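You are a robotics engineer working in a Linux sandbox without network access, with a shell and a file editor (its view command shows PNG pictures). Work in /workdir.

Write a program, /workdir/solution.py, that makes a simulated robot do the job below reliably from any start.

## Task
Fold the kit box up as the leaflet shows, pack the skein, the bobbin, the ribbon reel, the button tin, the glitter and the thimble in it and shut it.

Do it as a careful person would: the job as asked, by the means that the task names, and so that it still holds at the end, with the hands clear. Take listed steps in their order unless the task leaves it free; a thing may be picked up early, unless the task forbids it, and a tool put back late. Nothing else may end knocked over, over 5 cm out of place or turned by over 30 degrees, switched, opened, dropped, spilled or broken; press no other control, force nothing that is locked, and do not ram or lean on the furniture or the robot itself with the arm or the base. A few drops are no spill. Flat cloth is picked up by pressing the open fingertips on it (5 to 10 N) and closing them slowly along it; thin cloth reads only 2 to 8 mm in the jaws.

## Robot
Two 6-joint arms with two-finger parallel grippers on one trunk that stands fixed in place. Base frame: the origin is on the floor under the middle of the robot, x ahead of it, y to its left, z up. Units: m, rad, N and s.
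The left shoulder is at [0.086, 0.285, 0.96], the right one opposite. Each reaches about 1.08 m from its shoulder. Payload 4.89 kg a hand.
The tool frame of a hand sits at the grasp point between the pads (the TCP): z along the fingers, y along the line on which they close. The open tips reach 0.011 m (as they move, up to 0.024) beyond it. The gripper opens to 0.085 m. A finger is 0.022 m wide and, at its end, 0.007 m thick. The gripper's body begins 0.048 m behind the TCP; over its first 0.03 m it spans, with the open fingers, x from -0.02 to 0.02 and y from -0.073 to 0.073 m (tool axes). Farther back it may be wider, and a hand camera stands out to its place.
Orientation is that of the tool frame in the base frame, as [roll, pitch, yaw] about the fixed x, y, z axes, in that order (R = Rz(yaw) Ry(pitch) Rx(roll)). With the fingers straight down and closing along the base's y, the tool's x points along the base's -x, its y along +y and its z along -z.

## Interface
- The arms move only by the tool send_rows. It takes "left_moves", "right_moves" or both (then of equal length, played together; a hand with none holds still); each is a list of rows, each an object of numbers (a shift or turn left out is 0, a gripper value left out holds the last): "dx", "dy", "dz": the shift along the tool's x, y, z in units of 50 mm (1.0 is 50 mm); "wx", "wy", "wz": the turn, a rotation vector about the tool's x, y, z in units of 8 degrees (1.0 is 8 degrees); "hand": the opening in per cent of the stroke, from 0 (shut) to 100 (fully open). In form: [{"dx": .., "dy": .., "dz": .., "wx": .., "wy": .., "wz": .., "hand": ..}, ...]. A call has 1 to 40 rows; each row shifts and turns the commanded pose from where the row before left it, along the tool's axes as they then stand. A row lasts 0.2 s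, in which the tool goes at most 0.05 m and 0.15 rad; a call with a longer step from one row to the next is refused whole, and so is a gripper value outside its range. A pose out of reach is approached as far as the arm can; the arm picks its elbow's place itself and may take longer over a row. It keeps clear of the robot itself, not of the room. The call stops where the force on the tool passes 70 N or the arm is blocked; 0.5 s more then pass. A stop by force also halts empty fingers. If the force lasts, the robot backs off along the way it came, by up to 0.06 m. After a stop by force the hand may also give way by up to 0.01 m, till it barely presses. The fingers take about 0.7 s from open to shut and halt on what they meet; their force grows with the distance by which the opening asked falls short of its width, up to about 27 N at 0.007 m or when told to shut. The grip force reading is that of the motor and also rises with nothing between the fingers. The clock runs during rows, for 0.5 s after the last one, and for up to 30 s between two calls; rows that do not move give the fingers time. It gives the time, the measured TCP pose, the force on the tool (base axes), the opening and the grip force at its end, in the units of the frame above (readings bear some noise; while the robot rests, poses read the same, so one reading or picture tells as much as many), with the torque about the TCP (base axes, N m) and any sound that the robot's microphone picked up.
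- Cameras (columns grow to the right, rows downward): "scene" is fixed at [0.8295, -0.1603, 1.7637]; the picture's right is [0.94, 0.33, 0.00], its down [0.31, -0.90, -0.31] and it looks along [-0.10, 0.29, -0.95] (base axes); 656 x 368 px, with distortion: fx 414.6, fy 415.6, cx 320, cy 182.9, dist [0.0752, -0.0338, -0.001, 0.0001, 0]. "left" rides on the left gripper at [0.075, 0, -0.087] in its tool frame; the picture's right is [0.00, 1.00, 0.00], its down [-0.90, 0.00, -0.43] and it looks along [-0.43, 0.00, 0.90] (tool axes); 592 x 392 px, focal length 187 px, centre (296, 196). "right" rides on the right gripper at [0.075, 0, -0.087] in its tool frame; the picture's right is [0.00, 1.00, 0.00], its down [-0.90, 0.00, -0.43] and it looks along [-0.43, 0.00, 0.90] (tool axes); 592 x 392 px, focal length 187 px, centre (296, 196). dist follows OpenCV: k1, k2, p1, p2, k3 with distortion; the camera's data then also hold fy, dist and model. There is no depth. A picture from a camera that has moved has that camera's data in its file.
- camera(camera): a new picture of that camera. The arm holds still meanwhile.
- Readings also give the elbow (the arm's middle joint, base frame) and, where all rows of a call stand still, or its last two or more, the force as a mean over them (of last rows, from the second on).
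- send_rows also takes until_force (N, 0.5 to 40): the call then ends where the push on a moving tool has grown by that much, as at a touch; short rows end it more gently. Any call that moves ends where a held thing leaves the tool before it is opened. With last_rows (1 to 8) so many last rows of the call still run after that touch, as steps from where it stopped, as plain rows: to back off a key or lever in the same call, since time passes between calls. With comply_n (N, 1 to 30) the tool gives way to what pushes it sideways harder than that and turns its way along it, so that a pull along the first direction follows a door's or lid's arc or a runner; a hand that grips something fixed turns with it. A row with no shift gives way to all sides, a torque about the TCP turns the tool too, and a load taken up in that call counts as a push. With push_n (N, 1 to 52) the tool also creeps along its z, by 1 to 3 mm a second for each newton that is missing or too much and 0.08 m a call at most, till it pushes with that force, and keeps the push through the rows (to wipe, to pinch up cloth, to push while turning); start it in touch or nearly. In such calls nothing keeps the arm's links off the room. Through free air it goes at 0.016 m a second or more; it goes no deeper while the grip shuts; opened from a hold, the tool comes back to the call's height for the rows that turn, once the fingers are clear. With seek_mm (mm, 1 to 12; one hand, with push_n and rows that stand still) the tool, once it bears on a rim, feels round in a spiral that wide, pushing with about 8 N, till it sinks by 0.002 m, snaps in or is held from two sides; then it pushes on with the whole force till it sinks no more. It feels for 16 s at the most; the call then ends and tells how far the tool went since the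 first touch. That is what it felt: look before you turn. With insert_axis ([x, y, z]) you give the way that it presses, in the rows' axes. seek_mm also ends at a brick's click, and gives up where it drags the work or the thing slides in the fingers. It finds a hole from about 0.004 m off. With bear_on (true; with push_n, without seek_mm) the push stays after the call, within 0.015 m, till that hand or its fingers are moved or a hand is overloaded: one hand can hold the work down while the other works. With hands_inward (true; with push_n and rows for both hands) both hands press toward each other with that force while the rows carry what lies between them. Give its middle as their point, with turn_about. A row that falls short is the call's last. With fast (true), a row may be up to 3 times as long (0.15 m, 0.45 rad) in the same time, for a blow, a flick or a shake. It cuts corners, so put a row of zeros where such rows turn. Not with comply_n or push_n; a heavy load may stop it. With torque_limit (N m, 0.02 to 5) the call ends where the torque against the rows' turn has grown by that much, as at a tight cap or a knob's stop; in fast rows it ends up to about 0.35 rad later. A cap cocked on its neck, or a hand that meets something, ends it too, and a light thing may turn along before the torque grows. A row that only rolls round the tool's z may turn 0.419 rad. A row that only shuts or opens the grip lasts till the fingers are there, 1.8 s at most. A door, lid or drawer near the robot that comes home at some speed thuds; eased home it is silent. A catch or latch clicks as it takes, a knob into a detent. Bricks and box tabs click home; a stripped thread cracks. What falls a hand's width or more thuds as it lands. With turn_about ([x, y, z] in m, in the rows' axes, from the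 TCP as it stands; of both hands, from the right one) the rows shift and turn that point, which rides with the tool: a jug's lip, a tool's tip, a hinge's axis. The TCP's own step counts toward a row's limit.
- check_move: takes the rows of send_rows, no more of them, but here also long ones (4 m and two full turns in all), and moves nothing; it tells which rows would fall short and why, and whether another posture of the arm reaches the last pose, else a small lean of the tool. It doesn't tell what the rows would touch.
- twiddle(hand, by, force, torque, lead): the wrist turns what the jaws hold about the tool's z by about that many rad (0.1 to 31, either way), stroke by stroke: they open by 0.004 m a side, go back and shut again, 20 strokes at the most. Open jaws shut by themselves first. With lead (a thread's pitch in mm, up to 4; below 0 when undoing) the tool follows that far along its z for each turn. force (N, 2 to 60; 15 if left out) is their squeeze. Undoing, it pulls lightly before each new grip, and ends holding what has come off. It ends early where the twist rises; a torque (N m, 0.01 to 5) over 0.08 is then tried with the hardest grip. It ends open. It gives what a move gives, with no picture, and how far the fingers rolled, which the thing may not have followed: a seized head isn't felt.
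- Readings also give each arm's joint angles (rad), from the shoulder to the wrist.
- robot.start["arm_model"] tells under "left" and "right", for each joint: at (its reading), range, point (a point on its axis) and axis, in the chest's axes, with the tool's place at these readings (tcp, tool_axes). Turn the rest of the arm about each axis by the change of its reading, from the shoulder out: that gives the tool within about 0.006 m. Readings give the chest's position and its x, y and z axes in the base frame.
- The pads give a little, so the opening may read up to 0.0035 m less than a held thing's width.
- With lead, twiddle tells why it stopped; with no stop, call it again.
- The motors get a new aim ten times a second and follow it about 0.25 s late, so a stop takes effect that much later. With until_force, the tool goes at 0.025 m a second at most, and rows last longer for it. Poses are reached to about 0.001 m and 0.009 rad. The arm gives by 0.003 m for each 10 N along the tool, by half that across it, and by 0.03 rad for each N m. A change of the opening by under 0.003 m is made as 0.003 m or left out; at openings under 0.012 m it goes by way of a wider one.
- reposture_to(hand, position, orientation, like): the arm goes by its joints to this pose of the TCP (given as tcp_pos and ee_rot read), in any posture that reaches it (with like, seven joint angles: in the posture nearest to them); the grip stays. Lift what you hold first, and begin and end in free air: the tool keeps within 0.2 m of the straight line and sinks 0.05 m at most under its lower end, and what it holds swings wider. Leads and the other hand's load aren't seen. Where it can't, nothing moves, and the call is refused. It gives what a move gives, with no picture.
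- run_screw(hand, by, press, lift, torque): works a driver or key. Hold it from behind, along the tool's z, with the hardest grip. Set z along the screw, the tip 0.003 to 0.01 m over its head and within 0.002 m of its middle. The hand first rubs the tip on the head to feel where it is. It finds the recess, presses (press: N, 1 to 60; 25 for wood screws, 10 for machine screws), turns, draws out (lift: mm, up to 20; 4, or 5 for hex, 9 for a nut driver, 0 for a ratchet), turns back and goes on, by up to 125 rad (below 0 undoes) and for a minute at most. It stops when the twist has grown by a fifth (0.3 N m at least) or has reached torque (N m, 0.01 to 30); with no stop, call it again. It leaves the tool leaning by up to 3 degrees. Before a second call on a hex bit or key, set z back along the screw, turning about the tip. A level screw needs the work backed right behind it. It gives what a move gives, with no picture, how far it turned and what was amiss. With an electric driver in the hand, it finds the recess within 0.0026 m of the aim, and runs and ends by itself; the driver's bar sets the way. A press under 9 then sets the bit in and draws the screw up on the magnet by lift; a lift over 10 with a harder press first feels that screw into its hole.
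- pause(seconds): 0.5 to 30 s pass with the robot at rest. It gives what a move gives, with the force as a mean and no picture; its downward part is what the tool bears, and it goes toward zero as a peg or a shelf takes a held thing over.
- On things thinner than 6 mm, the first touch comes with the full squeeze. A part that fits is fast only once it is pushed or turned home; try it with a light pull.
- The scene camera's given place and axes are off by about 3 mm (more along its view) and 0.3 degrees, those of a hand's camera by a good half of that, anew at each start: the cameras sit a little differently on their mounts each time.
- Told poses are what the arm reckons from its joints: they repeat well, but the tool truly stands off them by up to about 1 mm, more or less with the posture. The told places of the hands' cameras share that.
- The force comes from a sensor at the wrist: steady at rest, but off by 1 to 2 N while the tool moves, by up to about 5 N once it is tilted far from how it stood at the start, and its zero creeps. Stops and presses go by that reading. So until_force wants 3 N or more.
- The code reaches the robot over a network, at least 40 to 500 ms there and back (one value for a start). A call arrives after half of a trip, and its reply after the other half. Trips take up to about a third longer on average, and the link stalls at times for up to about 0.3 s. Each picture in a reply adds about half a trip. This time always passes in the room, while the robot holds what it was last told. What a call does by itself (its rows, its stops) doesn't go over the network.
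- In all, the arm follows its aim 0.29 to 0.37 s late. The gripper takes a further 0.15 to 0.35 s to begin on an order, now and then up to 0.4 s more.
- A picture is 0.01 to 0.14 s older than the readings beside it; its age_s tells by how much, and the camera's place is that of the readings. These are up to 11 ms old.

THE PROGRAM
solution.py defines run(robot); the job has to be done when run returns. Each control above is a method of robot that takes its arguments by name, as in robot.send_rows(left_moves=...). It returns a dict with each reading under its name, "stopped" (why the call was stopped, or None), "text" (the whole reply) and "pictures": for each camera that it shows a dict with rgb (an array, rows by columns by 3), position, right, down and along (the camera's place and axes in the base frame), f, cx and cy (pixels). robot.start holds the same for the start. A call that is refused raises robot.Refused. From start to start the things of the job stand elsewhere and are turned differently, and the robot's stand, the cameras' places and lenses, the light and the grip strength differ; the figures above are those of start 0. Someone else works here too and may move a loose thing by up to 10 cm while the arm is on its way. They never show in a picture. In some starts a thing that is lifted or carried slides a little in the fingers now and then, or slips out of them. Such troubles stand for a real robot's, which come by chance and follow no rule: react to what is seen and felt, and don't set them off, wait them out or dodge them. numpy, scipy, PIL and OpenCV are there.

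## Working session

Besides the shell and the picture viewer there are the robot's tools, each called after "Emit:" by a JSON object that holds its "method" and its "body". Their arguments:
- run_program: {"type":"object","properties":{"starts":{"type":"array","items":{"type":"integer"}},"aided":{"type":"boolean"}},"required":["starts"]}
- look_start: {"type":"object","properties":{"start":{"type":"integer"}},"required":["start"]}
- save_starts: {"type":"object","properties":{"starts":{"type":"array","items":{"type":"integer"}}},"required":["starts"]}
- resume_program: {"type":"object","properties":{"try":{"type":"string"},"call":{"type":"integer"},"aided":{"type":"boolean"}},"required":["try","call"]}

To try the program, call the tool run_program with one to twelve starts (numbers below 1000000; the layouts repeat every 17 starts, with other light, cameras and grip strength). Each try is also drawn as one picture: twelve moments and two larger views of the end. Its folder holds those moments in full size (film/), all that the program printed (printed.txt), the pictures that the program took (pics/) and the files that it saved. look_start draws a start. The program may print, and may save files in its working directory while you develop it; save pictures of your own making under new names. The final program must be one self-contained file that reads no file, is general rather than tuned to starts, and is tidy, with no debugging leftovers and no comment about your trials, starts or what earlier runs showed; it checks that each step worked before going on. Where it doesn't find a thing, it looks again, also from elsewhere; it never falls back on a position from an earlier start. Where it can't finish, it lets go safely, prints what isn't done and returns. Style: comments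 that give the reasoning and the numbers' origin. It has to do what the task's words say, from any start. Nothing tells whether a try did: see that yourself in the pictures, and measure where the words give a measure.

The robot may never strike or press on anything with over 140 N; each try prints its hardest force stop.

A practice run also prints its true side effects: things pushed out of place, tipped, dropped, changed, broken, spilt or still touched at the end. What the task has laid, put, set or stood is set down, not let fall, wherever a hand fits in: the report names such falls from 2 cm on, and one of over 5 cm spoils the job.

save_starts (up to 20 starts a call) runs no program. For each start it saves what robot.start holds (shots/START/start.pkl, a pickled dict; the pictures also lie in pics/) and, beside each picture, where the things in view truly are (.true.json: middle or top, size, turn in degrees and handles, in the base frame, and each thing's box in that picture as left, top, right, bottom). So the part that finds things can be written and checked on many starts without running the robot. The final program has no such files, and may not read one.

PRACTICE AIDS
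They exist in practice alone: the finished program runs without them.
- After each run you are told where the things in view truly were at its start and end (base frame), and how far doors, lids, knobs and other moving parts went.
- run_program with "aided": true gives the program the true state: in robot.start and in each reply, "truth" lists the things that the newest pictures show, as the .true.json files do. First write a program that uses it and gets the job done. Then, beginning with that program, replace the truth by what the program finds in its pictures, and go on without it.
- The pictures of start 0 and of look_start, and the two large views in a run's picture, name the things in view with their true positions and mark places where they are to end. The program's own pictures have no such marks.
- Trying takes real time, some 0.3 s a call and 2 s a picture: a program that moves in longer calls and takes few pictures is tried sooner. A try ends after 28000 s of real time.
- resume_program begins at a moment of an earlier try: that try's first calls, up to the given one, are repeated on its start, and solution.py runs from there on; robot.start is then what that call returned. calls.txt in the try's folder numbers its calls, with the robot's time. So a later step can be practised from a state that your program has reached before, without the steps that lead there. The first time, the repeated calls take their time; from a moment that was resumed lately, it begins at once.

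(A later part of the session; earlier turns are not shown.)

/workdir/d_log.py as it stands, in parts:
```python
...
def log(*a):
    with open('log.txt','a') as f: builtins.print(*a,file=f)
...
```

```bash
cd /workdir && cat src/j_fold.py
```

```text
# ---------------------------------------------------------------------------------------------
# Folding
# ---------------------------------------------------------------------------------------------

U, V = vec(1, 0, 0), vec(0, 1, 0)
HANDED = {-1: RIGHT, 1: LEFT}


def support(axes, direction):
    """How far the shut tips' end stands out from its middle along a direction."""
    return PAD_X * abs(axes[:, 0] @ direction) + PAD_Y * abs(axes[:, 1] @ direction)


def pins(job, spots):
    """Stands that pin the card at one of these (cost, u, v).  The shut fingers lean along their
    width, the way in which they are stiff, to make room for the other hand."""
    stands = []
    for (cost, u, v), toward, lean in itertools.product(spots, range(0, 360, 30), (12, 22, 30)):
        for camera in (toward, toward + 180):
            axes = tool(camera, toward, lean)
            pose = job.box.pose(vec(u, v, CARD + support(axes, UP)), axes)
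            stands.append(Stand(cost + abs(lean - 22) / 30, pose, 30))
    return lambda side: stands


def pusher(job, out, camera, lean):
    """The poses that put the lower edge of the fingers' flat face at a point, where that face
    looks against `out` and leans sideways only."""
    axes = tool(azimuth(out) + camera, azimuth(out) + 90, lean)
    spot = TIP - PAD_X * cos(camera) * U
    return lambda point: job.box.pose(point + PAD_Y * abs(axes[2, 1]) * UP, axes, spot)


def pry(job, side, at, crease, out, radius, angle):
    """Lift a flat panel by its free edge: the pads skim the table up to it, press against it
    and take it up with them by friction.  It springs back to about half of `angle`."""
    hands, edge = job.hands, (crease + radius * out) * (1, 1, 0)
    hands.travel({side: (at(edge + 7 * out + 80 * UP), 0)})
    hands.go(side, at(edge + 7 * out + 6 * UP), touch='card')
    hands.go(side, at(edge + 7 * out - 1.5 * UP), step=4, touch='card')
    # The push tells where the table is.  The pads would stick on it, so they go 0.3 over it.
    skim = (np.clip(hands.force(side)[2] / hands.STIFFNESS, 0, 2.5) - 1.2) * UP
    bite = at(edge - 7.5 * out + skim)      # aimed 7.5 into the edge, for 17 N
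    hands.go(side, *[at(edge + far * out + skim) for far in (7, 2)], bite, step=4, touch='card')
    hands.press(side, -job.box.frame[:3, :3] @ out, 17, 5)
    more = hands.pose[side][:3, 3] - bite[:3, 3]
    hands.go(side, *[shifted(at(swung(crease, out, radius - 7.5, a, -2.5)), more)
                     for a in span(0, angle, 5.5)[1:]], touch='card')
    hands.go(side, at(swung(crease, out, radius + 8, angle + 1, -2)),
             at(swung(crease, out, radius + 10, angle / 2 - 5)), step=20, touch='card')


# Card springs back to 0.58 of the angle that it was held at for some seconds.  For each kind of
# panel: its depth, the angle to hold it at, and the seconds.  Sides and wings then stand square;
# the flap stays at 70, as it must be pushed in from outside when the lid comes down.
BENDS = {'side': (SIDE, 168, 5), 'wing': (FLAP, 160, 4), 'flap': (FLAP, 130, 4)}


def bend(job, side, name, along, camera, lean, more=0):
    """Bend a side, a wing or the flap up, pushing `along` from the middle of its crease."""
    hands, now = job.hands, job.box.angle[name]
    _, crease, out, _ = PANELS[name]
    crease = crease + along * np.cross(UP, out)
    radius, angle, seconds = BENDS[name.split()[-1]]
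    at, grasp = pusher(job, out, camera, lean), radius - 8.5
    how = dict(step=20, touch='card', shapes=[job.box.bent({name: 0})])

    def pushing(a):
        # Up to square the flat face pushes the edge, and from there on the tips push the back.
        point = swung(crease, out, radius, a, -1.5) - np.interp(a, (50, 90), (14, 8.5)) * UP
        point = point if a < 90 else swung(crease, out, grasp, a, -1.5)
        return at(vec(*point[:2], max(point[2], 4)))

    first = max(20, now - 25)
    behind = swung(crease, out, radius + 10, first) * (1, 1, 0)
    if now < 20:
        pry(job, side, at, crease, out, radius, 55)
    else:
        hands.travel({side: (at(behind + 85 * UP), 0)})
    hands.go(side, at(behind + 4.5 * UP), *map(pushing, span(first, angle + more, 7)), **how)
    hands.wait(seconds)
    clear = swung(crease, out, grasp, 95, -20)
    hands.go(side, *map(pushing, span(angle + more, 105, 15)), at(clear), at(clear + 55 * UP), **how)


def bend_ear(job, side, name, camera, more=0):
    """Sweep an ear round into the box, from outside, where bending the side has left it."""
    _, crease, out, _ = PANELS[name]
    inward = -np.sign(crease[1]) * V
    crease = vec(crease[0], np.sign(crease[1]) * HALF_V, 9)

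    def at(angle, gap=0, rise=0):
        # Leaning a little keeps the wider part of the fingers off the ear's top.
        back = out * sin(angle) - inward * cos(angle)
        axes = tool(camera, azimuth(back), np.interp(angle, (0, 100), (4, 11)))
        point = swung(crease, out, 40, angle, -CARD / 2 - gap - support(axes, back), inward)
        return job.box.pose(point + rise * UP, axes)

    hands, how = job.hands, dict(touch='card', shapes=[job.box.bent({name: 180})])
    first = min(job.box.angle[name] - 8, 30)
    hands.travel({side: (at(first, 8, 75), 0)})
    hands.go(side, at(first, 8), *map(at, span(first, 162 + more, 15)), **how)
    hands.wait(3)
    hands.go(side, *map(at, span(162 + more, 72, 20)), at(72, 0, 75), step=25, **how)


def raise_front(job, side, hand):
    """Raise the front wall, iron its top over, and hold the inner wall about level."""
    hands, at, v = job.hands, pusher(job, U, 180, 0), -hand * 8 * V
    floor, top = vec(HALF_U, 0, CARD / 2) + v, vec(HALF_U, 0, 53) + v
    how = dict(touch='card', shapes=())
    if job.box.corners()['inner wall'][:, 2].max() < job.room.top + 11:
        pry(job, side, at, vec(140, 0, CARD / 2) + v, U, 52, 62)
    else:
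        hands.travel({side: (at(vec(202, 0, 90) + v), 0)})
    track = [vec(202, 0, 4) + v]
    for angle in span(8, 104, 6):
        point = swung(floor, U, 99 if angle > 20 else 102, angle, -1.5)
        track.append(point - min(14, point[2] - 4) * UP)
    # The top is only 6.5 wide, so that push may have bent the crease beyond it alone.  The wall is
    # let back and pushed up again at 8 from that crease, where the top has twice its leverage.
    track += [vec(u, 0, z) + v for u, z in ((105, 92), (152, 80), (150, 54))]
    hands.go(side, *map(at, track), step=20, **how)
    hands.go(side, *[at(swung(floor, U, 65, angle)) for angle in span(56, 92, 9)], step=10, **how)
    hands.go(side, *[job.box.pose(swung(top, UP, 14.5, angle, 0, -U), tool(180, 180, angle / 5),
                                  TIP + PAD_X * U) for angle in span(30, 110, 10)], **how)
    hands.expect_height(side, 50, 60)       # 57 on a top that lies flat, 62 on one that stands
    hands.go(side, rolling(job, 58, v[1], 56), step=10, **how)


def rolling(job, u, v, z):
    """The pose of the hand that rolls the inner wall down, with its tips' front edge at a point.
    It leans back just enough to keep off the other hand's camera."""
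    return job.box.pose(vec(u, v, z), tool(180, 180, 33), TIP - PAD_X * U)


HOLD = (88, 34)     # u and z to aim the holding hand at: 20 into the wall's top, for 28 N
ON_TOP = (50, 58)   # the height that its tips then stay at


def holding(job, hand, u, z, v=11, camera=50):
    """The pose of the hand that holds the front wall's top, from the right (`hand` -1) or the
    left (1).  Its tips' lower edge slopes down outward, so it presses down and in at once; with
    `camera` 0 that edge is level."""
    axes = tool(180 + hand * camera, hand * 90, 30)
    return job.box.pose(vec(u, hand * v, z), axes, TIP + hand * 7 * V)


def roll(job, side, hand):
    """Bring the other hand onto the front wall's top, and roll the inner wall down."""
    other, how = OTHER[side], dict(touch='card', shapes=(), close=True)
    job.hands.travel({side: (rolling(job, 58, -hand * 8, 56), 0),
                      other: (holding(job, hand, 92, 95, 90), 0)}, touch='card', shapes=())
    job.hands.go(other, holding(job, hand, 97, 70), **how)
    job.hands.go(other, holding(job, hand, 93, 51), holding(job, hand, *HOLD), step=6, **how)
    roll_down(job, side, hand)


def catch_front(job, side, hand):
    """Push a front wall that has sprung back upright again, and slip onto its top."""
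    def behind(angle, gap=0, rise=0):
        u, _, z = swung(vec(HALF_U, 0, CARD / 2), U, WALL, angle)
        return holding(job, hand, u + 7 + gap, z - 14 + rise)

    now, how = job.box.angle['front wall'], dict(touch='card', shapes=())
    job.hands.travel({side: (behind(now, 16, 85), 0)})
    job.hands.go(side, behind(now, 16), *map(behind, span(now, 92, 8)), step=15, **how)
    job.hands.go(side, holding(job, hand, 92, 53), holding(job, hand, 88, 53),
                 holding(job, hand, *HOLD), step=5, **how)


def roll_again(job, side, hand):
    """Bring the other hand onto the inner wall, and roll that down."""
    other = OTHER[side]
    job.hands.expect_height(side, *ON_TOP)
    job.hands.travel({side: (holding(job, hand, *HOLD), 0),
                      other: (rolling(job, 15, -hand * 25, 115), 0)}, touch='card', shapes=())
    job.hands.go(other, rolling(job, 50, -hand * 8, 72), touch='card', shapes=(), close=True)
    roll_down(job, other, hand)


def roll_down(job, side, hand):
    """Roll the inner wall down till its two tabs click into their slots.  They scrape over the
    floor on the way, which takes 20 N, and the other hand holds against that."""
    hands, other, how = job.hands, OTHER[side], dict(touch='card', shapes=(), close=True)
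    hold, clicks = functools.partial(holding, job, hand), job.hands.clicks

    def down(angle, v):
        return rolling(job, *swung(vec(80.5, -hand * v, 54), -U, 13 + 0.45 * angle, angle, 0.5, -UP))

    def squeeze(*ways):
        hands.move({side: [rolling(job, u, hand * 4, z) for u, z, _ in ways],
                    other: [hold(u, HOLD[1]) for _, _, u in ways]}, step=3, **how)

    hands.expect_height(other, *ON_TOP)
    hands.go(side, *[down(angle, 8 - angle / 6.5) for angle in span(25, 65, 10)], step=10, **how)
    squeeze((70, 15, 86), (75, 17, 84), (79, 19, 83), (83, 21, 82), (86, 22, 81))
    for _ in range(2 if hands.live else 1):
        # Push on, and upward so that friction eases the tabs; then draw and press the wall down.
        for more in range(3, 19, 3):
            if hands.clicks >= clicks + 2 or norm(hands.force(side)) > 36:
                break
            squeeze((86 + more, 22 + more / 4, 81 - 0.6 * more))
        squeeze((87, 13, 83))
        hands.go(other, hold(83, HOLD[1], camera=0), **how)
        if hands.clicks >= clicks + 2:
            break
    # The inner hand leaves first, as a wall that has not locked would spring up against it.
    hands.move({side: [rolling(job, u, hand * 4, z) for u, z in ((60, 18), (25, 26), (10, 85))],
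                other: [hold(86, HOLD[1], camera=0)] * 3}, step=15, **how)
    hands.go(other, hold(86, 75, camera=0), hold(92, 110, 90, 0), **how)


def raise_back(job, side, hand, camera, slant):
    """Raise the back wall, and the lid with it, by a wing.  The hand turns with the wing, from
    leaning back by `slant`.  The wall sinks to about 30 again, but its crease is made."""
    hands, crease = job.hands, vec(-HALF_U, hand * 87, CARD / 2)

    def at(angle, off=0):
        axes = tool(camera, 0, angle - slant)
        return job.box.pose(swung(crease, -U, 138, angle, 16) - off * axes[:, 2], axes)

    without_wing = [job.box.bent({f'{HANDED[hand]} wing': 0})]
    hands.travel({side: (at(0, 90), 34)})
    hands.go(side, at(0), touch='card', shapes=without_wing)
    hands.grip(side, 0, shapes=without_wing)
    hands.expect_hold(side, 1, 8)
    hands.go(side, *map(at, span(0, 88, 6)), step=25, touch='card', shapes=())
    hands.wait(3)
    hands.go(side, *map(at, span(80, 45, 8)), step=25, touch='card', shapes=())
    hands.grip(side, 42, shapes=())
    hands.go(side, at(45, 85), touch='card', shapes=())


def drag(job, side, goal, hand, along, camera, lean):
    """Take the box by a side that stands, and slide it over the table to the frame `goal`."""
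    hands, name = job.hands, f'{HANDED[hand]} side'
    axes = turn(U, hand * (job.box.angle[name] - 90)) @ tool(camera, 0, lean)
    grip = frame(swung(vec(along, hand * HALF_V, CARD / 2), hand * V, 24, job.box.angle[name])
                 - axes @ TIP, axes)
    start, how = job.box.frame, dict(touch='card', shapes=[job.box.bent({name: 0})])
    hands.travel({side: (shifted(start @ grip, 75 * UP), 34)})
    hands.go(side, start @ grip, **how)
    hands.grip(side, 0, shapes=how['shapes'])
    hands.expect_hold(side, 1, 8)
    far, angle = apart(start, goal)
    hands.go(side, *between(start, goal, math.ceil(max(far / 15, angle / 3, 1))) @ grip,
             touch='card', shapes=())
    job.place_box(job.box.moved(goal))
    hands.grip(side, 34, shapes=())
    hands.nudge(side, 75 * UP, touch='card', shapes=[job.box.bent({name: 0})])
```

```bash
cd /workdir && cat > seg.sh <<'E'
#!/bin/bash
# seg.sh RUN PATTERN BEFORE AFTER [nth]
f=$(ls -d /workdir/runs/$1*)/log.txt
grep -v "  off \|   near " $f > /workdir/tmp/seg.txt
n=$(grep -n "$2" /workdir/tmp/seg.txt | sed -n "${5:-1}p" | cut -d: -f1)
sed -n "$((n-$3)),$((n+$4))p" /workdir/tmp/seg.txt | sed 's/[rl][fb]e=[-0-9]*//g; s/ [rl]s=[0-9]*//g; s/tilt0//; s/\. / /g; s/\.\]/]/g; s/  */ /g' | cut -c1-${W:-190}
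E
chmod +x seg.sh; ./seg.sh 054_start6 "left wing gave" 32 4; echo; ./seg.sh 054_start2 "left wing gave" 8 22 3
```

```text
185 pic right true@[ 0.2 -2.6] -0.2 wt=91 iw=88
 locate 2 True ['338/401'] est@[577.2 145.6 739.5] -2.6 fw=90 wt=90 iw=90 | true@[ 0.9 -1.6] -0.4 wt=91 iw=88
 begin 0.9 bend ['right', 'right wing', 0, 0, 0, 0] least 79 (array([-234., 50., 7]), [-0.33, -0.19, -0.93])
186 t391 L[-234.7 50.6 12.3] F[-0 0 1] w0 
187 t392 L[-234.1 50.5 6.5] F[-9 -2 47] w0 
188 t394 L[-234.2 50.5 6.7] F[-5 -2 28] w0 
189 t395 l[-234.1 50.5 6.7] F[-5 -2 29] w0 R[-235.6 -147.6 80 ] F[ 1 1 -0] w0 
190 t396 l[-234.1 50.5 6.7] F[-5 -3 28] w0 R[-235.4 -148.1 5.9] F[-0 -1 0] w0 
191 t397 l[-234.1 50.5 6.7] F[-5 -2 28] w0 R[-234.9 -147.9 -2.1] F[-0 -1 0] w0 
192 t399 l[-233.6 52.7 6.6] F[-4 7 27] w0 R[-235.2 -139.1 -1.5] F[ -0 -18 4] w0 
193 t402 l[-233.6 53 6.6] F[-3 8 27] w0 R[-235.3 -125.3 30.8] F[ -3 -16 9] w0 
194 t403 l[-233.6 52.9 6.6] F[-4 8 27] w0 R[-235.6 -146.6 21.5] F[-1 -0 -0] w0 
195 t409 l[-233.5 52.8 6.6] F[-3 7 27] w0 R[-234.4 -66.5 16.5] F[ 0 -1 4] w0 
196 t413 l[-233.5 52.8 6.6] F[-3 7 27] w0 r[-234.4 -66.4 16 ] F[-1 -2 4] w0 
197 t416 l[-233.5 52.7 6.6] F[-3 7 27] w0 R[-235.5 -115.5 91.4] F[-1 -1 0] w0 
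198 t418 L[-235.3 51.1 75.8] F[-0 0 0] w0 
199 pic left true@[ 0.8 -0.6] -0.4 wt=91 iw=88 rw=91
200 pic right true@[ 0.8 -0.6] -0.4 wt=91 iw=88 rw=91
 locate 2 True ['371/429', '85/102'] est@[577.8 145.7 739.5] -3.1 fw=90 wt=90 iw=90 rw=91 | true@[ 0.2 -0.7] 0.1 wt=91 iw=88 rw=91
===== fold the right wing call 200
 begin 1.9 bend ['left', 'left wing', -20, 0, 0, 0] least 79 (array([-235., -22., 7]), [0.0, 0.37, -0.93])
201 t424 L[-216.1 148.2 79.3] F[-1 0 0] w0 
202 t426 R[-234.4 -22 76.6] F[-1 -1 -0] w0 
203 pic left true@[ 0.2 -0.7] 0.1 wt=91 rw=91
204 pic right true@[ 0.2 -0.7] 0.1 wt=91 rw=91
 locate 2 True ['424/502'] est@[577.6 144.5 739.5] -3.5 fw=90 wt=90 iw=90 rw=91 | true@[0.4 0.5] 0.5 wt=91 rw=91
 begin 1.9 bend ['left', 'left wing', -20, 0, 0, 0] least 79 (array([-235., -22., 7]), [-0.0, 0.37, -0.93])
205 t428 R[-234.6 -22.7 12.4] F[-0 1 -0] w0 
206 t429 R[-234.5 -22.6 6.6] F[-5 -5 34] w0 
207 t430 L[-216.4 148.6 79.1] F[0 0 0] w0 r[-234.5 -22.5 6.6] F[-5 -5 34] w0 
208 t432 L[-216.7 147.8 5 ] F[0 0 0] w0 r[-234.4 -22.4 6.6] F[-6 -4 34] w0 
209 t433 L[-215.7 148.4 0.4] F[-0 0 0] w0 r[-234.1 -22.5 7.3] F[-2 -1 4] w0 STOP stopped in row 2 (left hand): the force on the tool passed its limit at 70 ['stopped in row 2 (left hand): th
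PRINT The left wing gave trouble: stopped in row 2 (left hand): the force on the tool passed its limit at 70 N (the readings are from after the stop)
210 t436 R[-234.2 -51.6 123.3] F[-1 0 -0] w0 
211 t439 L[-215.6 148.4 124.8] F[-0 0 0] w0 
212 pic left true@[1.4 0.5] 0.5 wt=91 rw=91
213 pic right true@[1.4 0.5] 0.5 wt=91 rw=91

215 pic right true@[ 0.7 -0.1] 0.1 wt=80 iw=99 rw=91
 locate 2 True ['394/498'] est@[599.8 223.5 739.5] -1.4 fw=90 wt=90 iw=90 rw=92 | true@[1.2 0.5] 0.4 wt=80 iw=99 rw=91
 begin 1.6 bend ['left', 'left wing', -20, 0, 0, 0] least 79 (array([-234., -22., 7]), [-0.0, 0.37, -0.93])
216 t416 R[-234.4 -23 11.5] F[2 0 1] w0 
217 t417 R[-234.3 -23.1 7.4] F[-5 -6 33] w0 
218 t418 L[-215.6 147 79.6] F[ 1 -0 -0] w0 r[-234.3 -23.1 7.4] F[-4 -6 33] w0 
219 t419 L[-216.1 146.6 5.7] F[-1 -0 0] w0 r[-234.3 -23.1 7.4] F[-5 -6 34] w0 
220 t420 L[-215.6 147.5 0.8] F[-2 -0 0] w0 r[-233.4 -22.2 8.1] F[-1 -0 4] w0 STOP stopped in row 2 (left hand): the force on the tool passed its limit at 70 ['stopped in row 2 (left hand): t
PRINT The left wing gave trouble: stopped in row 2 (left hand): the force on the tool passed its limit at 70 N (the readings are from after the stop)
221 t423 R[-234.3 -51.5 123 ] F[ 1 0 -0] w0 
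222 t426 L[-215.5 147.5 123.6] F[-0 -0 -0] w0 
223 pic left true@[1.2 0.5] 0.4 wt=80 iw=99 rw=91
224 pic right true@[1.2 0.5] 0.4 wt=80 rw=91
 locate 2 True ['453/591', '67/76'] est@[600.3 224.4 739.5] -1.0 fw=90 wt=90 iw=90 rw=92 | true@[ 0.7 -0.4] 0.0 wt=80 rw=91
PRINT The left wing is 84 degrees short
 begin 1.6 bend ['left', 'left wing', -20, 0, 0, 0] least 79 (array([-235., -22., 7]), [0.0, 0.37, -0.93])
225 t428 L[-215.3 147.1 79.1] F[-0 0 0] w0 
226 t430 R[-235.3 -22.2 76 ] F[ 1 -0 0] w0 
227 pic left true@[ 0.7 -0.4] 0.0 wt=80 rw=91
228 pic right true@[ 0.7 -0.4] 0.0 wt=80 iw=99 rw=91
 locate 2 True ['398/496'] est@[600.1 223.5 739.5] -1.4 fw=90 wt=90 iw=90 rw=91 | true@[0.9 0.5] 0.4 wt=80 iw=99 rw=91
 begin 1.6 bend ['left', 'left wing', -20, 0, 0, 0] least 79 (array([-235., -23., 7]), [-0.0, 0.37, -0.93])
229 t431 R[-235 -22.9 11.9] F[-0 1 0] w0 
230 t433 R[-234.9 -22.7 7.2] F[-6 -7 33] w0 
231 t434 L[-215.6 147.6 79.2] F[-0 -1 -0] w0 r[-234.9 -22.7 7.2] F[-6 -6 32] w0 
232 t435 L[-215.8 146.8 5.1] F[ 0 -0 0] w0 r[-234.9 -22.6 7.2] F[-7 -6 32] w0 
233 t436 L[-215.3 147.1 0.3] F[-1 -0 9] w0 r[-234.9 -22.6 7.2] F[-6 -6 32] w0 
234 t438 L[-213.6 139.1 1.4] F[ 1 22 1] w0 r[-234.3 -23.7 7.4] F[-6 -9 33] w0 
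235 t439 L[-213.6 139.1 1.4] F[ 2 17 0] w0 r[-234.3 -23.7 7.4] F[-5 -9 33] w0 
236 t442 L[-213.8 126.7 31.5] F[ 1 17 10] w0 r[-234.2 -23.8 7.3] F[-5 -9 33] w0 
237 t443 L[-215 146.1 20.5] F[ 1 -0 0] w0 r[-234.2 -23.8 7.4] F[-5 -9 33] w0 
```

```bash
cd /workdir && ./seg.sh 054_start5 "front wall gave" 8 50 | grep -v " pic \| begin"; echo; for s in 2 3 6; do ./seg.sh 054_start$s "===== fold the front wall" 16 0 | grep -v " pic \| begin"; done
```

```text
138 t335 l[-121 34.8 6.1] F[-7 -0 30] w0 R[162.3 -7 53.4] F[ 1 -1 0] w0 
139 t338 l[-120.9 34.7 6.1] F[-7 -0 30] w0 R[96.8 -7.1 66.1] F[ 3 -0 2] w0 
140 t341 l[-120.9 34.7 6.1] F[-6 0 30] w0 R[83 -7.1 57.6] F[-0 -3 14] w0 
141 t343 l[-120.9 34.7 6.1] F[-7 -0 30] w0 R[49.6 -7.2 50.2] F[ 1 -2 2] w0 
142 t345 L[-120.9 35.2 76.6] F[-0 0 -0] w0 
143 t350 L[97 85.2 96.6] F[-0 1 0] w0 
144 t351 L[101.7 6.6 71.2] F[ 0 -0 0] w0 
145 t354 L[96.6 6.6 49 ] F[ 6 -2 23] w0 
PRINT The front wall gave trouble: the left hand came to rest 49 mm high, not 50 to 58
146 t356 l[96.5 7.4 47.9] F[ 5 1 21] w0 R[ 4.2 -7.5 123.6] F[ 0 -1 0] w0 
147 t359 L[ 93.4 46.9 124.5] F[-0 -0 -0] w0 
 locate 2 False ['161/295', '0/0'] est@[610.1 -96.2 739.9] -18.5 fw=84 wt=84 iw=84 | true@[-24.9 1.4] -0.5 fw=52 wt=40 iw=21
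150 t363 L[ 77 44.4 150.3] F[-1 -2 -1] w85 
 locate 3 False ['251/400', '0/0'] est@[610.5 -96.2 739.9] -18.6 fw=84 wt=84 iw=84 | true@[-25.3 1.3] -0.4 fw=52 wt=40 iw=21
153 t368 L[101.5 -0.1 179.2] F[-0 -0 0] w85 
 locate 5 False ['471/800', '0/0'] est@[610.7 -95.2 739.9] -18.6 fw=84 wt=84 iw=84 | true@[-25 0.3] -0.4 fw=52 wt=40 iw=21
 locate 5 True ['869/1039', '34/54'] est@[587.2 -86.9 739.9] -18.5 fw=52 wt=50 iw=11 | true@[-0.2 -0.2] -0.5 fw=52 wt=40 iw=21
PRINT The front wall is 28 degrees short
155 t376 L[-120.5 33.8 76.5] F[1 1 0] w0 
156 t379 R[213.8 -7.4 89 ] F[ 0 -1 0] w0 
 locate 2 True ['133/169'] est@[587.9 -86.6 739.9] -18.4 fw=52 wt=50 iw=11 | true@[-0.8 -0.7] -0.6 fw=52 wt=40 iw=21
159 t382 L[-120.9 33.9 11.7] F[-0 0 0] w0 
160 t384 L[-120.4 33.8 6.1] F[-6 2 32] w0 
161 t385 l[-120.3 33.9 6.1] F[-6 2 32] w0 R[213.7 -7.7 89.4] F[-0 0 -0] w0 
162 t392 l[-120.2 33.8 6.1] F[-6 2 32] w0 R[162 -7.6 53.4] F[0 0 0] w0 
163 t395 l[-120.2 33.8 6.1] F[-6 2 32] w0 R[96.6 -6.7 65.9] F[ 1 -0 1] w0 
164 t398 l[-120.1 33.7 6.1] F[-5 2 32] w0 R[83.7 -7.3 55.1] F[-1 -1 8] w0 
165 t400 l[-120 33.7 6.1] F[-5 2 32] w0 R[49.6 -7 50.1] F[ 1 -1 2] w0 
166 t402 L[-120.7 33.7 76 ] F[ 0 0 -0] w0 
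167 t406 L[97.8 85.5 96.2] F[-0 1 1] w0 
168 t408 L[102.1 6 70.9] F[ 0 -0 0] w0 
169 t411 L[97.3 6.7 49.2] F[ 5 -2 25] w0 
PRINT The front wall gave trouble: the left hand came to rest 49 mm high, not 50 to 58
170 t413 l[97.4 7.4 47.8] F[ 6 -1 22] w0 R[ 3.8 -7.2 123 ] F[ 0 -1 0] w0 
171 t416 L[ 93.6 47.1 124 ] F[ 0 -0 -0] w0 
 locate 2 False ['167/269', '0/0'] est@[583.4 -79.7 739.9] -16.9 fw=81 wt=78 iw=57 | true@[-21.4 0.5] -0.1 fw=52 wt=44 iw=21
174 t420 L[ 73 43.2 159.7] F[-1 -2 -1] w85 
 locate 3 False ['259/345', '0/0'] est@[582.7 -79.3 739.9] -16.9 fw=80 wt=78 iw=57 | true@[-20.6 0.3] -0.1 fw=52 wt=44 iw=21
177 t426 L[ 97.1 -0.5 188.8] F[-0 0 0] w85 
 locate 5 False ['478/764', '0/0'] est@[585.3 -80.6 739.9] -17.0 fw=83 wt=81 iw=81 | true@[-23.5 0.8] -0.0 fw=52 wt=44 iw=21
 locate 5 True ['879/1016', '29/42'] est@[563.1 -73.6 739.9] -16.9 fw=53 wt=49 iw=14 | true@[-0.3 0.6] -0.1 fw=52 wt=44 iw=21

156 t322 L[69.2 -5.4 10.4] F[-28 -0 13] w0 R[98.1 -9.4 50.1] F[22 -1 18] w0 ['heard: click, click']
157 t324 l[69.1 -5.9 9.8] F[-28 -2 12] w0 R[96 -2.2 55.1] F[33 15 22] w0 
158 t326 L[ 1.3 -3.5 77.5] F[ 1 1 -1] w0 R[90.5 -3.4 54.5] F[ 8 2 27] w0 
159 t328 R[ 91.7 -84.1 113.3] F[ 0 0 -1] w0 
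 locate 2 False ['145/318', '0/0'] est@[610.6 225.3 739.5] -0.6 fw=92 wt=90 iw=90 | true@[-10.6 -2.4] -0.4 fw=90 wt=80 iw=99
162 t331 R[ 78.2 -34.8 163.1] F[ 0 -0 -0] w85 
 locate 3 False ['197/415', '0/0'] est@[610.5 225.3 739.5] -0.5 fw=92 wt=90 iw=90 | true@[-10.5 -2.4] -0.5 fw=90 wt=80 iw=99
165 t333 R[ 76.2 -32.4 192.5] F[ 0 -1 1] w85 
 locate 5 True ['578/762', '0/0'] est@[599.7 225 739.5] -0.5 fw=89 wt=90 iw=90 | true@[ 0.4 -1.9] -0.5 fw=90 wt=80 iw=99
===== fold the front wall call 166
163 t342 L[95.5 7.6 66.7] F[1 1 1] w0 r[-117.5 -36.2 6.7] F[-5 -3 29] w0 
164 t345 L[82.8 7.7 55.4] F[-0 0 8] w0 r[-117.5 -36.1 6.7] F[-4 -3 29] w0 
165 t347 L[48.9 7.8 50.3] F[1 1 3] w0 r[-117.5 -36.1 6.7] F[-5 -3 29] w0 
166 t348 l[49.2 7.9 49.6] F[0 0 3] w0 R[-117.8 -36.5 76.6] F[-0 0 -1] w0 
167 t353 R[ 98.2 -86.8 96.9] F[-0 -0 0] w0 
168 t355 l[49.3 8 49.6] F[ 1 -1 3] w0 R[103.4 -7.7 71.8] F[-0 -0 -0] w0 
169 t357 R[98.2 -7.5 50.1] F[ 4 -2 26] w0 
170 t359 L[52.9 -2.3 9.7] F[-3 1 4] w0 r[97.9 -7.5 49.7] F[ 4 -2 26] w0 
171 t362 L[71.3 -5.2 13.6] F[-14 0 0] w0 R[97.5 -9.6 50.4] F[20 -1 26] w0 ['heard: click, click']
172 t363 L[71.7 -5.5 9.4] F[-18 -0 10] w0 R[97.5 -9.6 50.4] F[17 -2 25] w0 
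173 t366 l[71.8 -5.6 9 ] F[-18 0 10] w0 R[91.3 -3.9 55.1] F[14 6 29] w0 
174 t368 L[ 0.2 -4.1 78.2] F[-0 -0 0] w0 R[91.2 -3.9 54.4] F[ 4 4 32] w0 
175 t370 R[ 92.9 -85.2 113.2] F[0 0 0] w0 
 locate 2 True ['269/317', '0/0'] est@[580.9 95 739.7] -2.2 fw=91 wt=90 iw=90 | true@[-0.8 -2 ] 0.2 fw=89 wt=92 iw=87
===== fold the front wall call 177
167 t352 L[81.3 8.4 55.3] F[-0 1 8] w0 r[-118.5 -34.6 6.6] F[-4 -4 28] w0 
168 t353 L[47.3 8.5 49.9] F[1 1 2] w0 r[-118.4 -34.6 6.6] F[-3 -4 28] w0 
169 t355 R[-119.2 -35.3 76.8] F[ 0 -0 -0] w0 
170 t360 R[ 97.8 -86.6 96.9] F[-0 -1 0] w0 
171 t362 R[103 -7.2 72.1] F[-0 -0 -1] w0 
172 t364 R[97.4 -7.2 50.4] F[ 4 -3 24] w0 
173 t366 L[51.7 -1.3 9.5] F[-3 1 4] w0 r[97.3 -7.2 50.1] F[ 2 -2 25] w0 
174 t369 L[68.1 -4.1 14.1] F[-23 1 3] w0 R[98.1 -8.9 50.9] F[25 0 22] w0 
175 t370 L[70.7 -4.2 13.7] F[-23 1 1] w0 R[96.6 -9.1 51.1] F[24 -0 22] w0 ['heard: click, click']
176 t372 L[70.6 -4.3 9.3] F[-19 1 10] w0 R[96.5 -9 51 ] F[17 -2 23] w0 
177 t374 l[70.7 -4.2 8.6] F[-18 1 9] w0 R[90.1 -3.6 54.9] F[12 4 29] w0 
178 t376 L[-0.7 -3.2 77.8] F[-0 1 1] w0 R[89.8 -3.8 54.3] F[ 4 3 31] w0 
179 t378 R[ 91.8 -84.7 113 ] F[-0 -0 -0] w0 
 locate 2 True ['261/318', '0/0'] est@[577.9 146.6 739.5] -2.8 fw=90 wt=90 iw=90 | true@[ 0.2 -2.6] -0.2 fw=89 wt=91 iw=88
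===== fold the front wall call 181
```

```bash
cd /workdir && ./seg.sh 054_start2 "===== fold the front wall" 40 0 | grep -v " begin" | head -30 | sed 's/[lr]\[-1[0-9][0-9][^w]*w0//'; echo; ./seg.sh 054_start5 "===== fold the front wall" 24 0 | grep -v " pic \| begin"| sed 's/[lr]\[-1[0-9][0-9][^w]*w0//'; echo;  ./seg.sh 054_start3 "flap is" 20 22 | grep -v " pic "
```

```text
134 pic left true@[-1.3 -0.2] 0.2 
135 pic right true@[-1.3 -0.2] 0.2 
 locate 2 True ['293/383'] est@[611.7 226.7 739.5] 0.2 | true@[-0.7 -1.7] -0.2 
136 t280 R[-119.2 -35.2 14.2] F[-0 0 -0] w0 
137 t281 R[-119.1 -35 9.1] F[-6 -4 29] w0 
138 t282 L[211.3 7.6 79.6] F[-0 -1 -0] w0  
139 t284 L[211.4 8.2 5.9] F[0 0 1] w0  
140 t285 L[210.6 7.5 0.4] F[-1 1 5] w0  
141 t287 L[202.8 9.9 2.1] F[18 3 -0] w0  
142 t290 L[178.4 8.7 43.6] F[8 3 8] w0  
143 t291 L[207.4 7.7 28 ] F[-0 0 0] w0  
144 t297 L[161.8 7.7 53.2] F[0 0 0] w0  
145 t300 L[96.2 8 66.1] F[ 2 -0 1] w0  
146 t302 L[84.4 8.2 57.5] F[-0 1 13] w0  
147 t304 L[49.3 7.8 49.7] F[1 0 2] w0  
148 t306 R[-119.8 -35.8 77.9] F[-0 1 -1] w0 
149 t310 R[ 97.1 -86.3 96.8] F[-1 0 0] w0 
150 t311 R[102.3 -7.2 71.3] F[ 0 -0 -0] w0 
151 t313 R[97.6 -6.4 50.3] F[ 7 -1 21] w0 
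152 t315 L[54.1 -1.9 10.1] F[-3 2 3] w0 r[97.5 -6.4 50.1] F[ 6 -1 22] w0 
153 t318 L[67.7 -4.2 13.1] F[-28 1 2] w0 R[97 -7.9 50.2] F[24 4 18] w0 
154 t319 L[68.3 -4.7 13.1] F[-35 -0 1] w0 R[97.6 -8.4 50.2] F[31 3 17] w0 
155 t320 L[68.9 -5.6 13.1] F[-40 -1 0] w0 R[98.1 -9.4 50.2] F[38 3 16] w0 
156 t322 L[69.2 -5.4 10.4] F[-28 -0 13] w0 R[98.1 -9.4 50.1] F[22 -1 18] w0 ['heard: click, click']
157 t324 l[69.1 -5.9 9.8] F[-28 -2 12] w0 R[96 -2.2 55.1] F[33 15 22] w0 
158 t326 L[ 1.3 -3.5 77.5] F[ 1 1 -1] w0 R[90.5 -3.4 54.5] F[ 8 2 27] w0 
159 t328 R[ 91.7 -84.1 113.3] F[ 0 0 -1] w0 
160 pic left true@[-11.7 -3.7] -1.2 fw=90 wt=80 iw=99
161 pic right true@[-11.7 -3.7] -1.2 fw=90 wt=80 iw=99
 locate 2 False ['145/318', '0/0'] est@[610.6 225.3 739.5] -0.6 fw=92 wt=90 iw=90 | true@[-10.6 -2.4] -0.4 fw=90 wt=80 iw=99

 locate 2 True ['204/266'] est@[563.5 -71.4 739.9] -16.9 fw=52 wt=48 iw=14 | true@[-0.1 -1.7] -0.1 fw=52 wt=44 iw=21
183 t438 R[-119.2 -36.5 11.5] F[-1 -0 0] w0 
184 t440 R[-118.7 -35.5 6.5] F[-4 -2 36] w0 
185 t441 R[-118.7 -35.5 6.6] F[-4 -2 32] w0 
186 t442 L[212.5 8 88.9] F[-0 -0 -0] w0  
187 t449 L[161 7.9 53.2] F[ 0 -0 1] w0  
188 t453 L[95 7.8 65.8] F[1 0 1] w0  
189 t456 L[81.9 8.1 54.2] F[1 0 6] w0  
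190 t458 L[47.9 8.4 50.1] F[ 2 -0 2] w0  
191 t460 R[-118.7 -36.3 75.4] F[-1 -0 -0] w0 
192 t465 R[ 98.4 -84.5 96.4] F[-1 -1 -0] w0 
193 t468 R[102.9 -6.7 72.2] F[ 0 0 -1] w0 
194 t470 R[97.3 -6.7 50.4] F[ 1 -2 33] w0 
195 t472 L[51.4 -2 9 ] F[-1 1 4] w0 r[97.2 -6.6 50 ] F[ 2 -1 32] w0 
196 t476 L[66.8 -5 13.5] F[-23 1 4] w0 R[99.4 -8.2 50.6] F[28 -2 27] w0 
197 t477 L[70.9 -5.2 13.3] F[-23 1 2] w0 R[98.3 -8.1 50.5] F[28 -2 27] w0 ['heard: click, click']
198 t479 L[70.9 -5.6 8.4] F[-17 0 10] w0 R[98.2 -8.2 50.4] F[20 -1 28] w0 
199 t481 l[70.9 -5.7 7.9] F[-16 -1 9] w0 R[92.4 -2.3 55 ] F[17 8 35] w0 
200 t484 L[-0.6 -3.7 77.5] F[2 0 0] w0 R[92 -2.5 54.4] F[ 7 6 36] w0 
201 t487 R[ 92.3 -84 112.4] F[ 0 0 -1] w0 
 locate 2 True ['269/315', '0/0'] est@[558.4 -73.5 739.9] -17.9 fw=90 wt=90 iw=90 | true@[ 0 -1.5] -0.1 fw=90 wt=92 iw=87
===== fold the front wall call 203

 locate 2 True ['247/290'] est@[580.2 90.3 739.7] -2.9 fw=90 wt=90 iw=90 rw=92 lw=93 | true@[0.8 0.8] -0.1 wt=92 iw=87 rw=92 lw=93
 begin 0.8 bend ['right', 'flap', 0, 0, 0, 0] least 40 (array([-205., 0., 8]), [-0.25, -0.43, -0.87])
224 t461 L[-205.5 -0.4 13.5] F[ 0 -1 0] w0 
225 t462 L[-205.4 -0.4 7.7] F[-9 -0 46] w0 
226 t463 L[-205.4 -0.4 7.8] F[-6 -1 28] w0 
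227 t464 l[-205.4 -0.4 7.8] F[-7 -1 28] w0 R[-362.2 -0.1 80.6] F[0 1 0] w0 
228 t466 l[-205.4 -0.4 7.8] F[-6 -1 28] w0 R[-362.3 -0.7 6.6] F[-0 0 0] w0 
229 t467 l[-205.4 -0.4 7.8] F[-6 -1 28] w0 R[-362 -0.5 -1 ] F[-0 -0 1] w0 
230 t469 l[-205.3 -0.4 7.9] F[-4 -1 26] w0 R[-361.6 -0.5 -0.5] F[-39 2 5] w0 
231 t470 l[-205.3 -0.4 7.9] F[-5 -1 26] w0 R[-361.7 -0.5 -0.7] F[-23 2 3] w0 
232 t471 l[-205.3 -0.4 7.9] F[-5 -0 26] w0 R[-361.7 -0.5 -0.7] F[-19 1 2] w0 
233 t474 l[-205.3 -0.4 7.8] F[-6 -1 27] w0 R[-342.6 -0.6 29.7] F[ 0 -0 -0] w0 
234 t475 l[-205.3 -0.4 7.8] F[-6 -1 27] w0 R[-361.3 -0.8 22.1] F[ 0 0 -0] w0 
235 t479 l[-205.2 -0.4 7.8] F[-6 -1 27] w0 R[-291.5 -1.2 29.6] F[-0 -0 0] w0 
236 t484 l[-205.2 -0.4 7.8] F[-5 -1 28] w0 
237 t486 l[-205 -0.3 7.8] F[-5 -0 27] w0 R[-329.6 -0.5 92.9] F[-0 -0 -0] w0 
238 t488 L[-205.8 0.2 76.9] F[ 0 0 -1] w0 
 locate 2 True ['272/306', '98/103'] est@[580.7 90.4 739.7] -2.9 fw=90 wt=90 iw=90 rw=92 lw=93 | true@[0.2 0.6] -0.1 wt=92 iw=87 rw=92 lw=93
PRINT The flap is 52 degrees short
 begin 0.3 bend ['right', 'flap', 0, 0, 0, 0] least 40 (array([-205., 0., 8]), [-0.25, -0.43, -0.87])
241 t491 R[-362 -0.4 80 ] F[ 0 -0 -0] w0 
242 t492 L[-206.3 0 76.8] F[-0 -0 -1] w0 
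 locate 2 True ['257/289'] est@[580.5 90.4 739.7] -2.9 fw=90 wt=90 iw=90 rw=91 lw=93 | true@[0.5 0.6] -0.1 wt=92 iw=87 rw=92 lw=93
 begin 0.3 bend ['right', 'flap', 0, 0, 0, 0] least 40 (array([-205., 0., 8]), [-0.25, -0.43, -0.87])
245 t494 L[-205.1 -0.2 13.2] F[-0 -0 1] w0 
246 t495 L[-205.1 -0.3 7.8] F[-9 0 47] w0 
247 t496 L[-205.2 -0.3 7.9] F[-6 -0 29] w0 
248 t498 l[-205.2 -0.3 7.9] F[-6 -0 29] w0 R[-361.8 -0.3 80.2] F[-0 0 -0] w0 
249 t499 l[-205.1 -0.3 7.9] F[-6 -1 29] w0 R[-362.1 -1.1 6.8] F[-1 -0 1] w0 
250 t500 l[-205.1 -0.3 7.9] F[-5 -0 28] w0 R[-361.5 -0.5 0.3] F[-1 -1 4] w0 
251 t502 l[-203 -0 8.2] F[ 0 -1 26] w0 R[-351.6 -0.9 0 ] F[-12 0 2] w0 
252 t503 l[-201.9 -0.2 8 ] F[ 3 -0 25] w0 R[-350.5 -1 0.2] F[-15 -0 3] w0 
253 t506 l[-201.3 -0.1 8 ] F[ 4 -0 25] w0 R[-337.4 -0.7 31 ] F[-15 -4 9] w0 
254 t507 l[-201.4 -0.1 8 ] F[ 4 -0 25] w0 R[-360.1 -0.6 22.2] F[-0 -0 0] w0 
255 t512 l[-201.4 -0.1 8 ] F[ 4 -1 25] w0 R[-291.9 -0.3 30.2] F[-3 -1 4] w0 
256 t516 l[-201.4 -0.1 8 ] F[ 3 -1 25] w0 r[-291.7 -0.3 30.1] F[-3 -1 3] w0 
257 t518 l[-201.4 -0.1 8 ] F[ 3 -0 25] w0 R[-329.4 -0.8 92.4] F[-0 0 0] w0 
258 t520 L[-205.7 -0 77.1] F[ 0 0 -0] w0 
```

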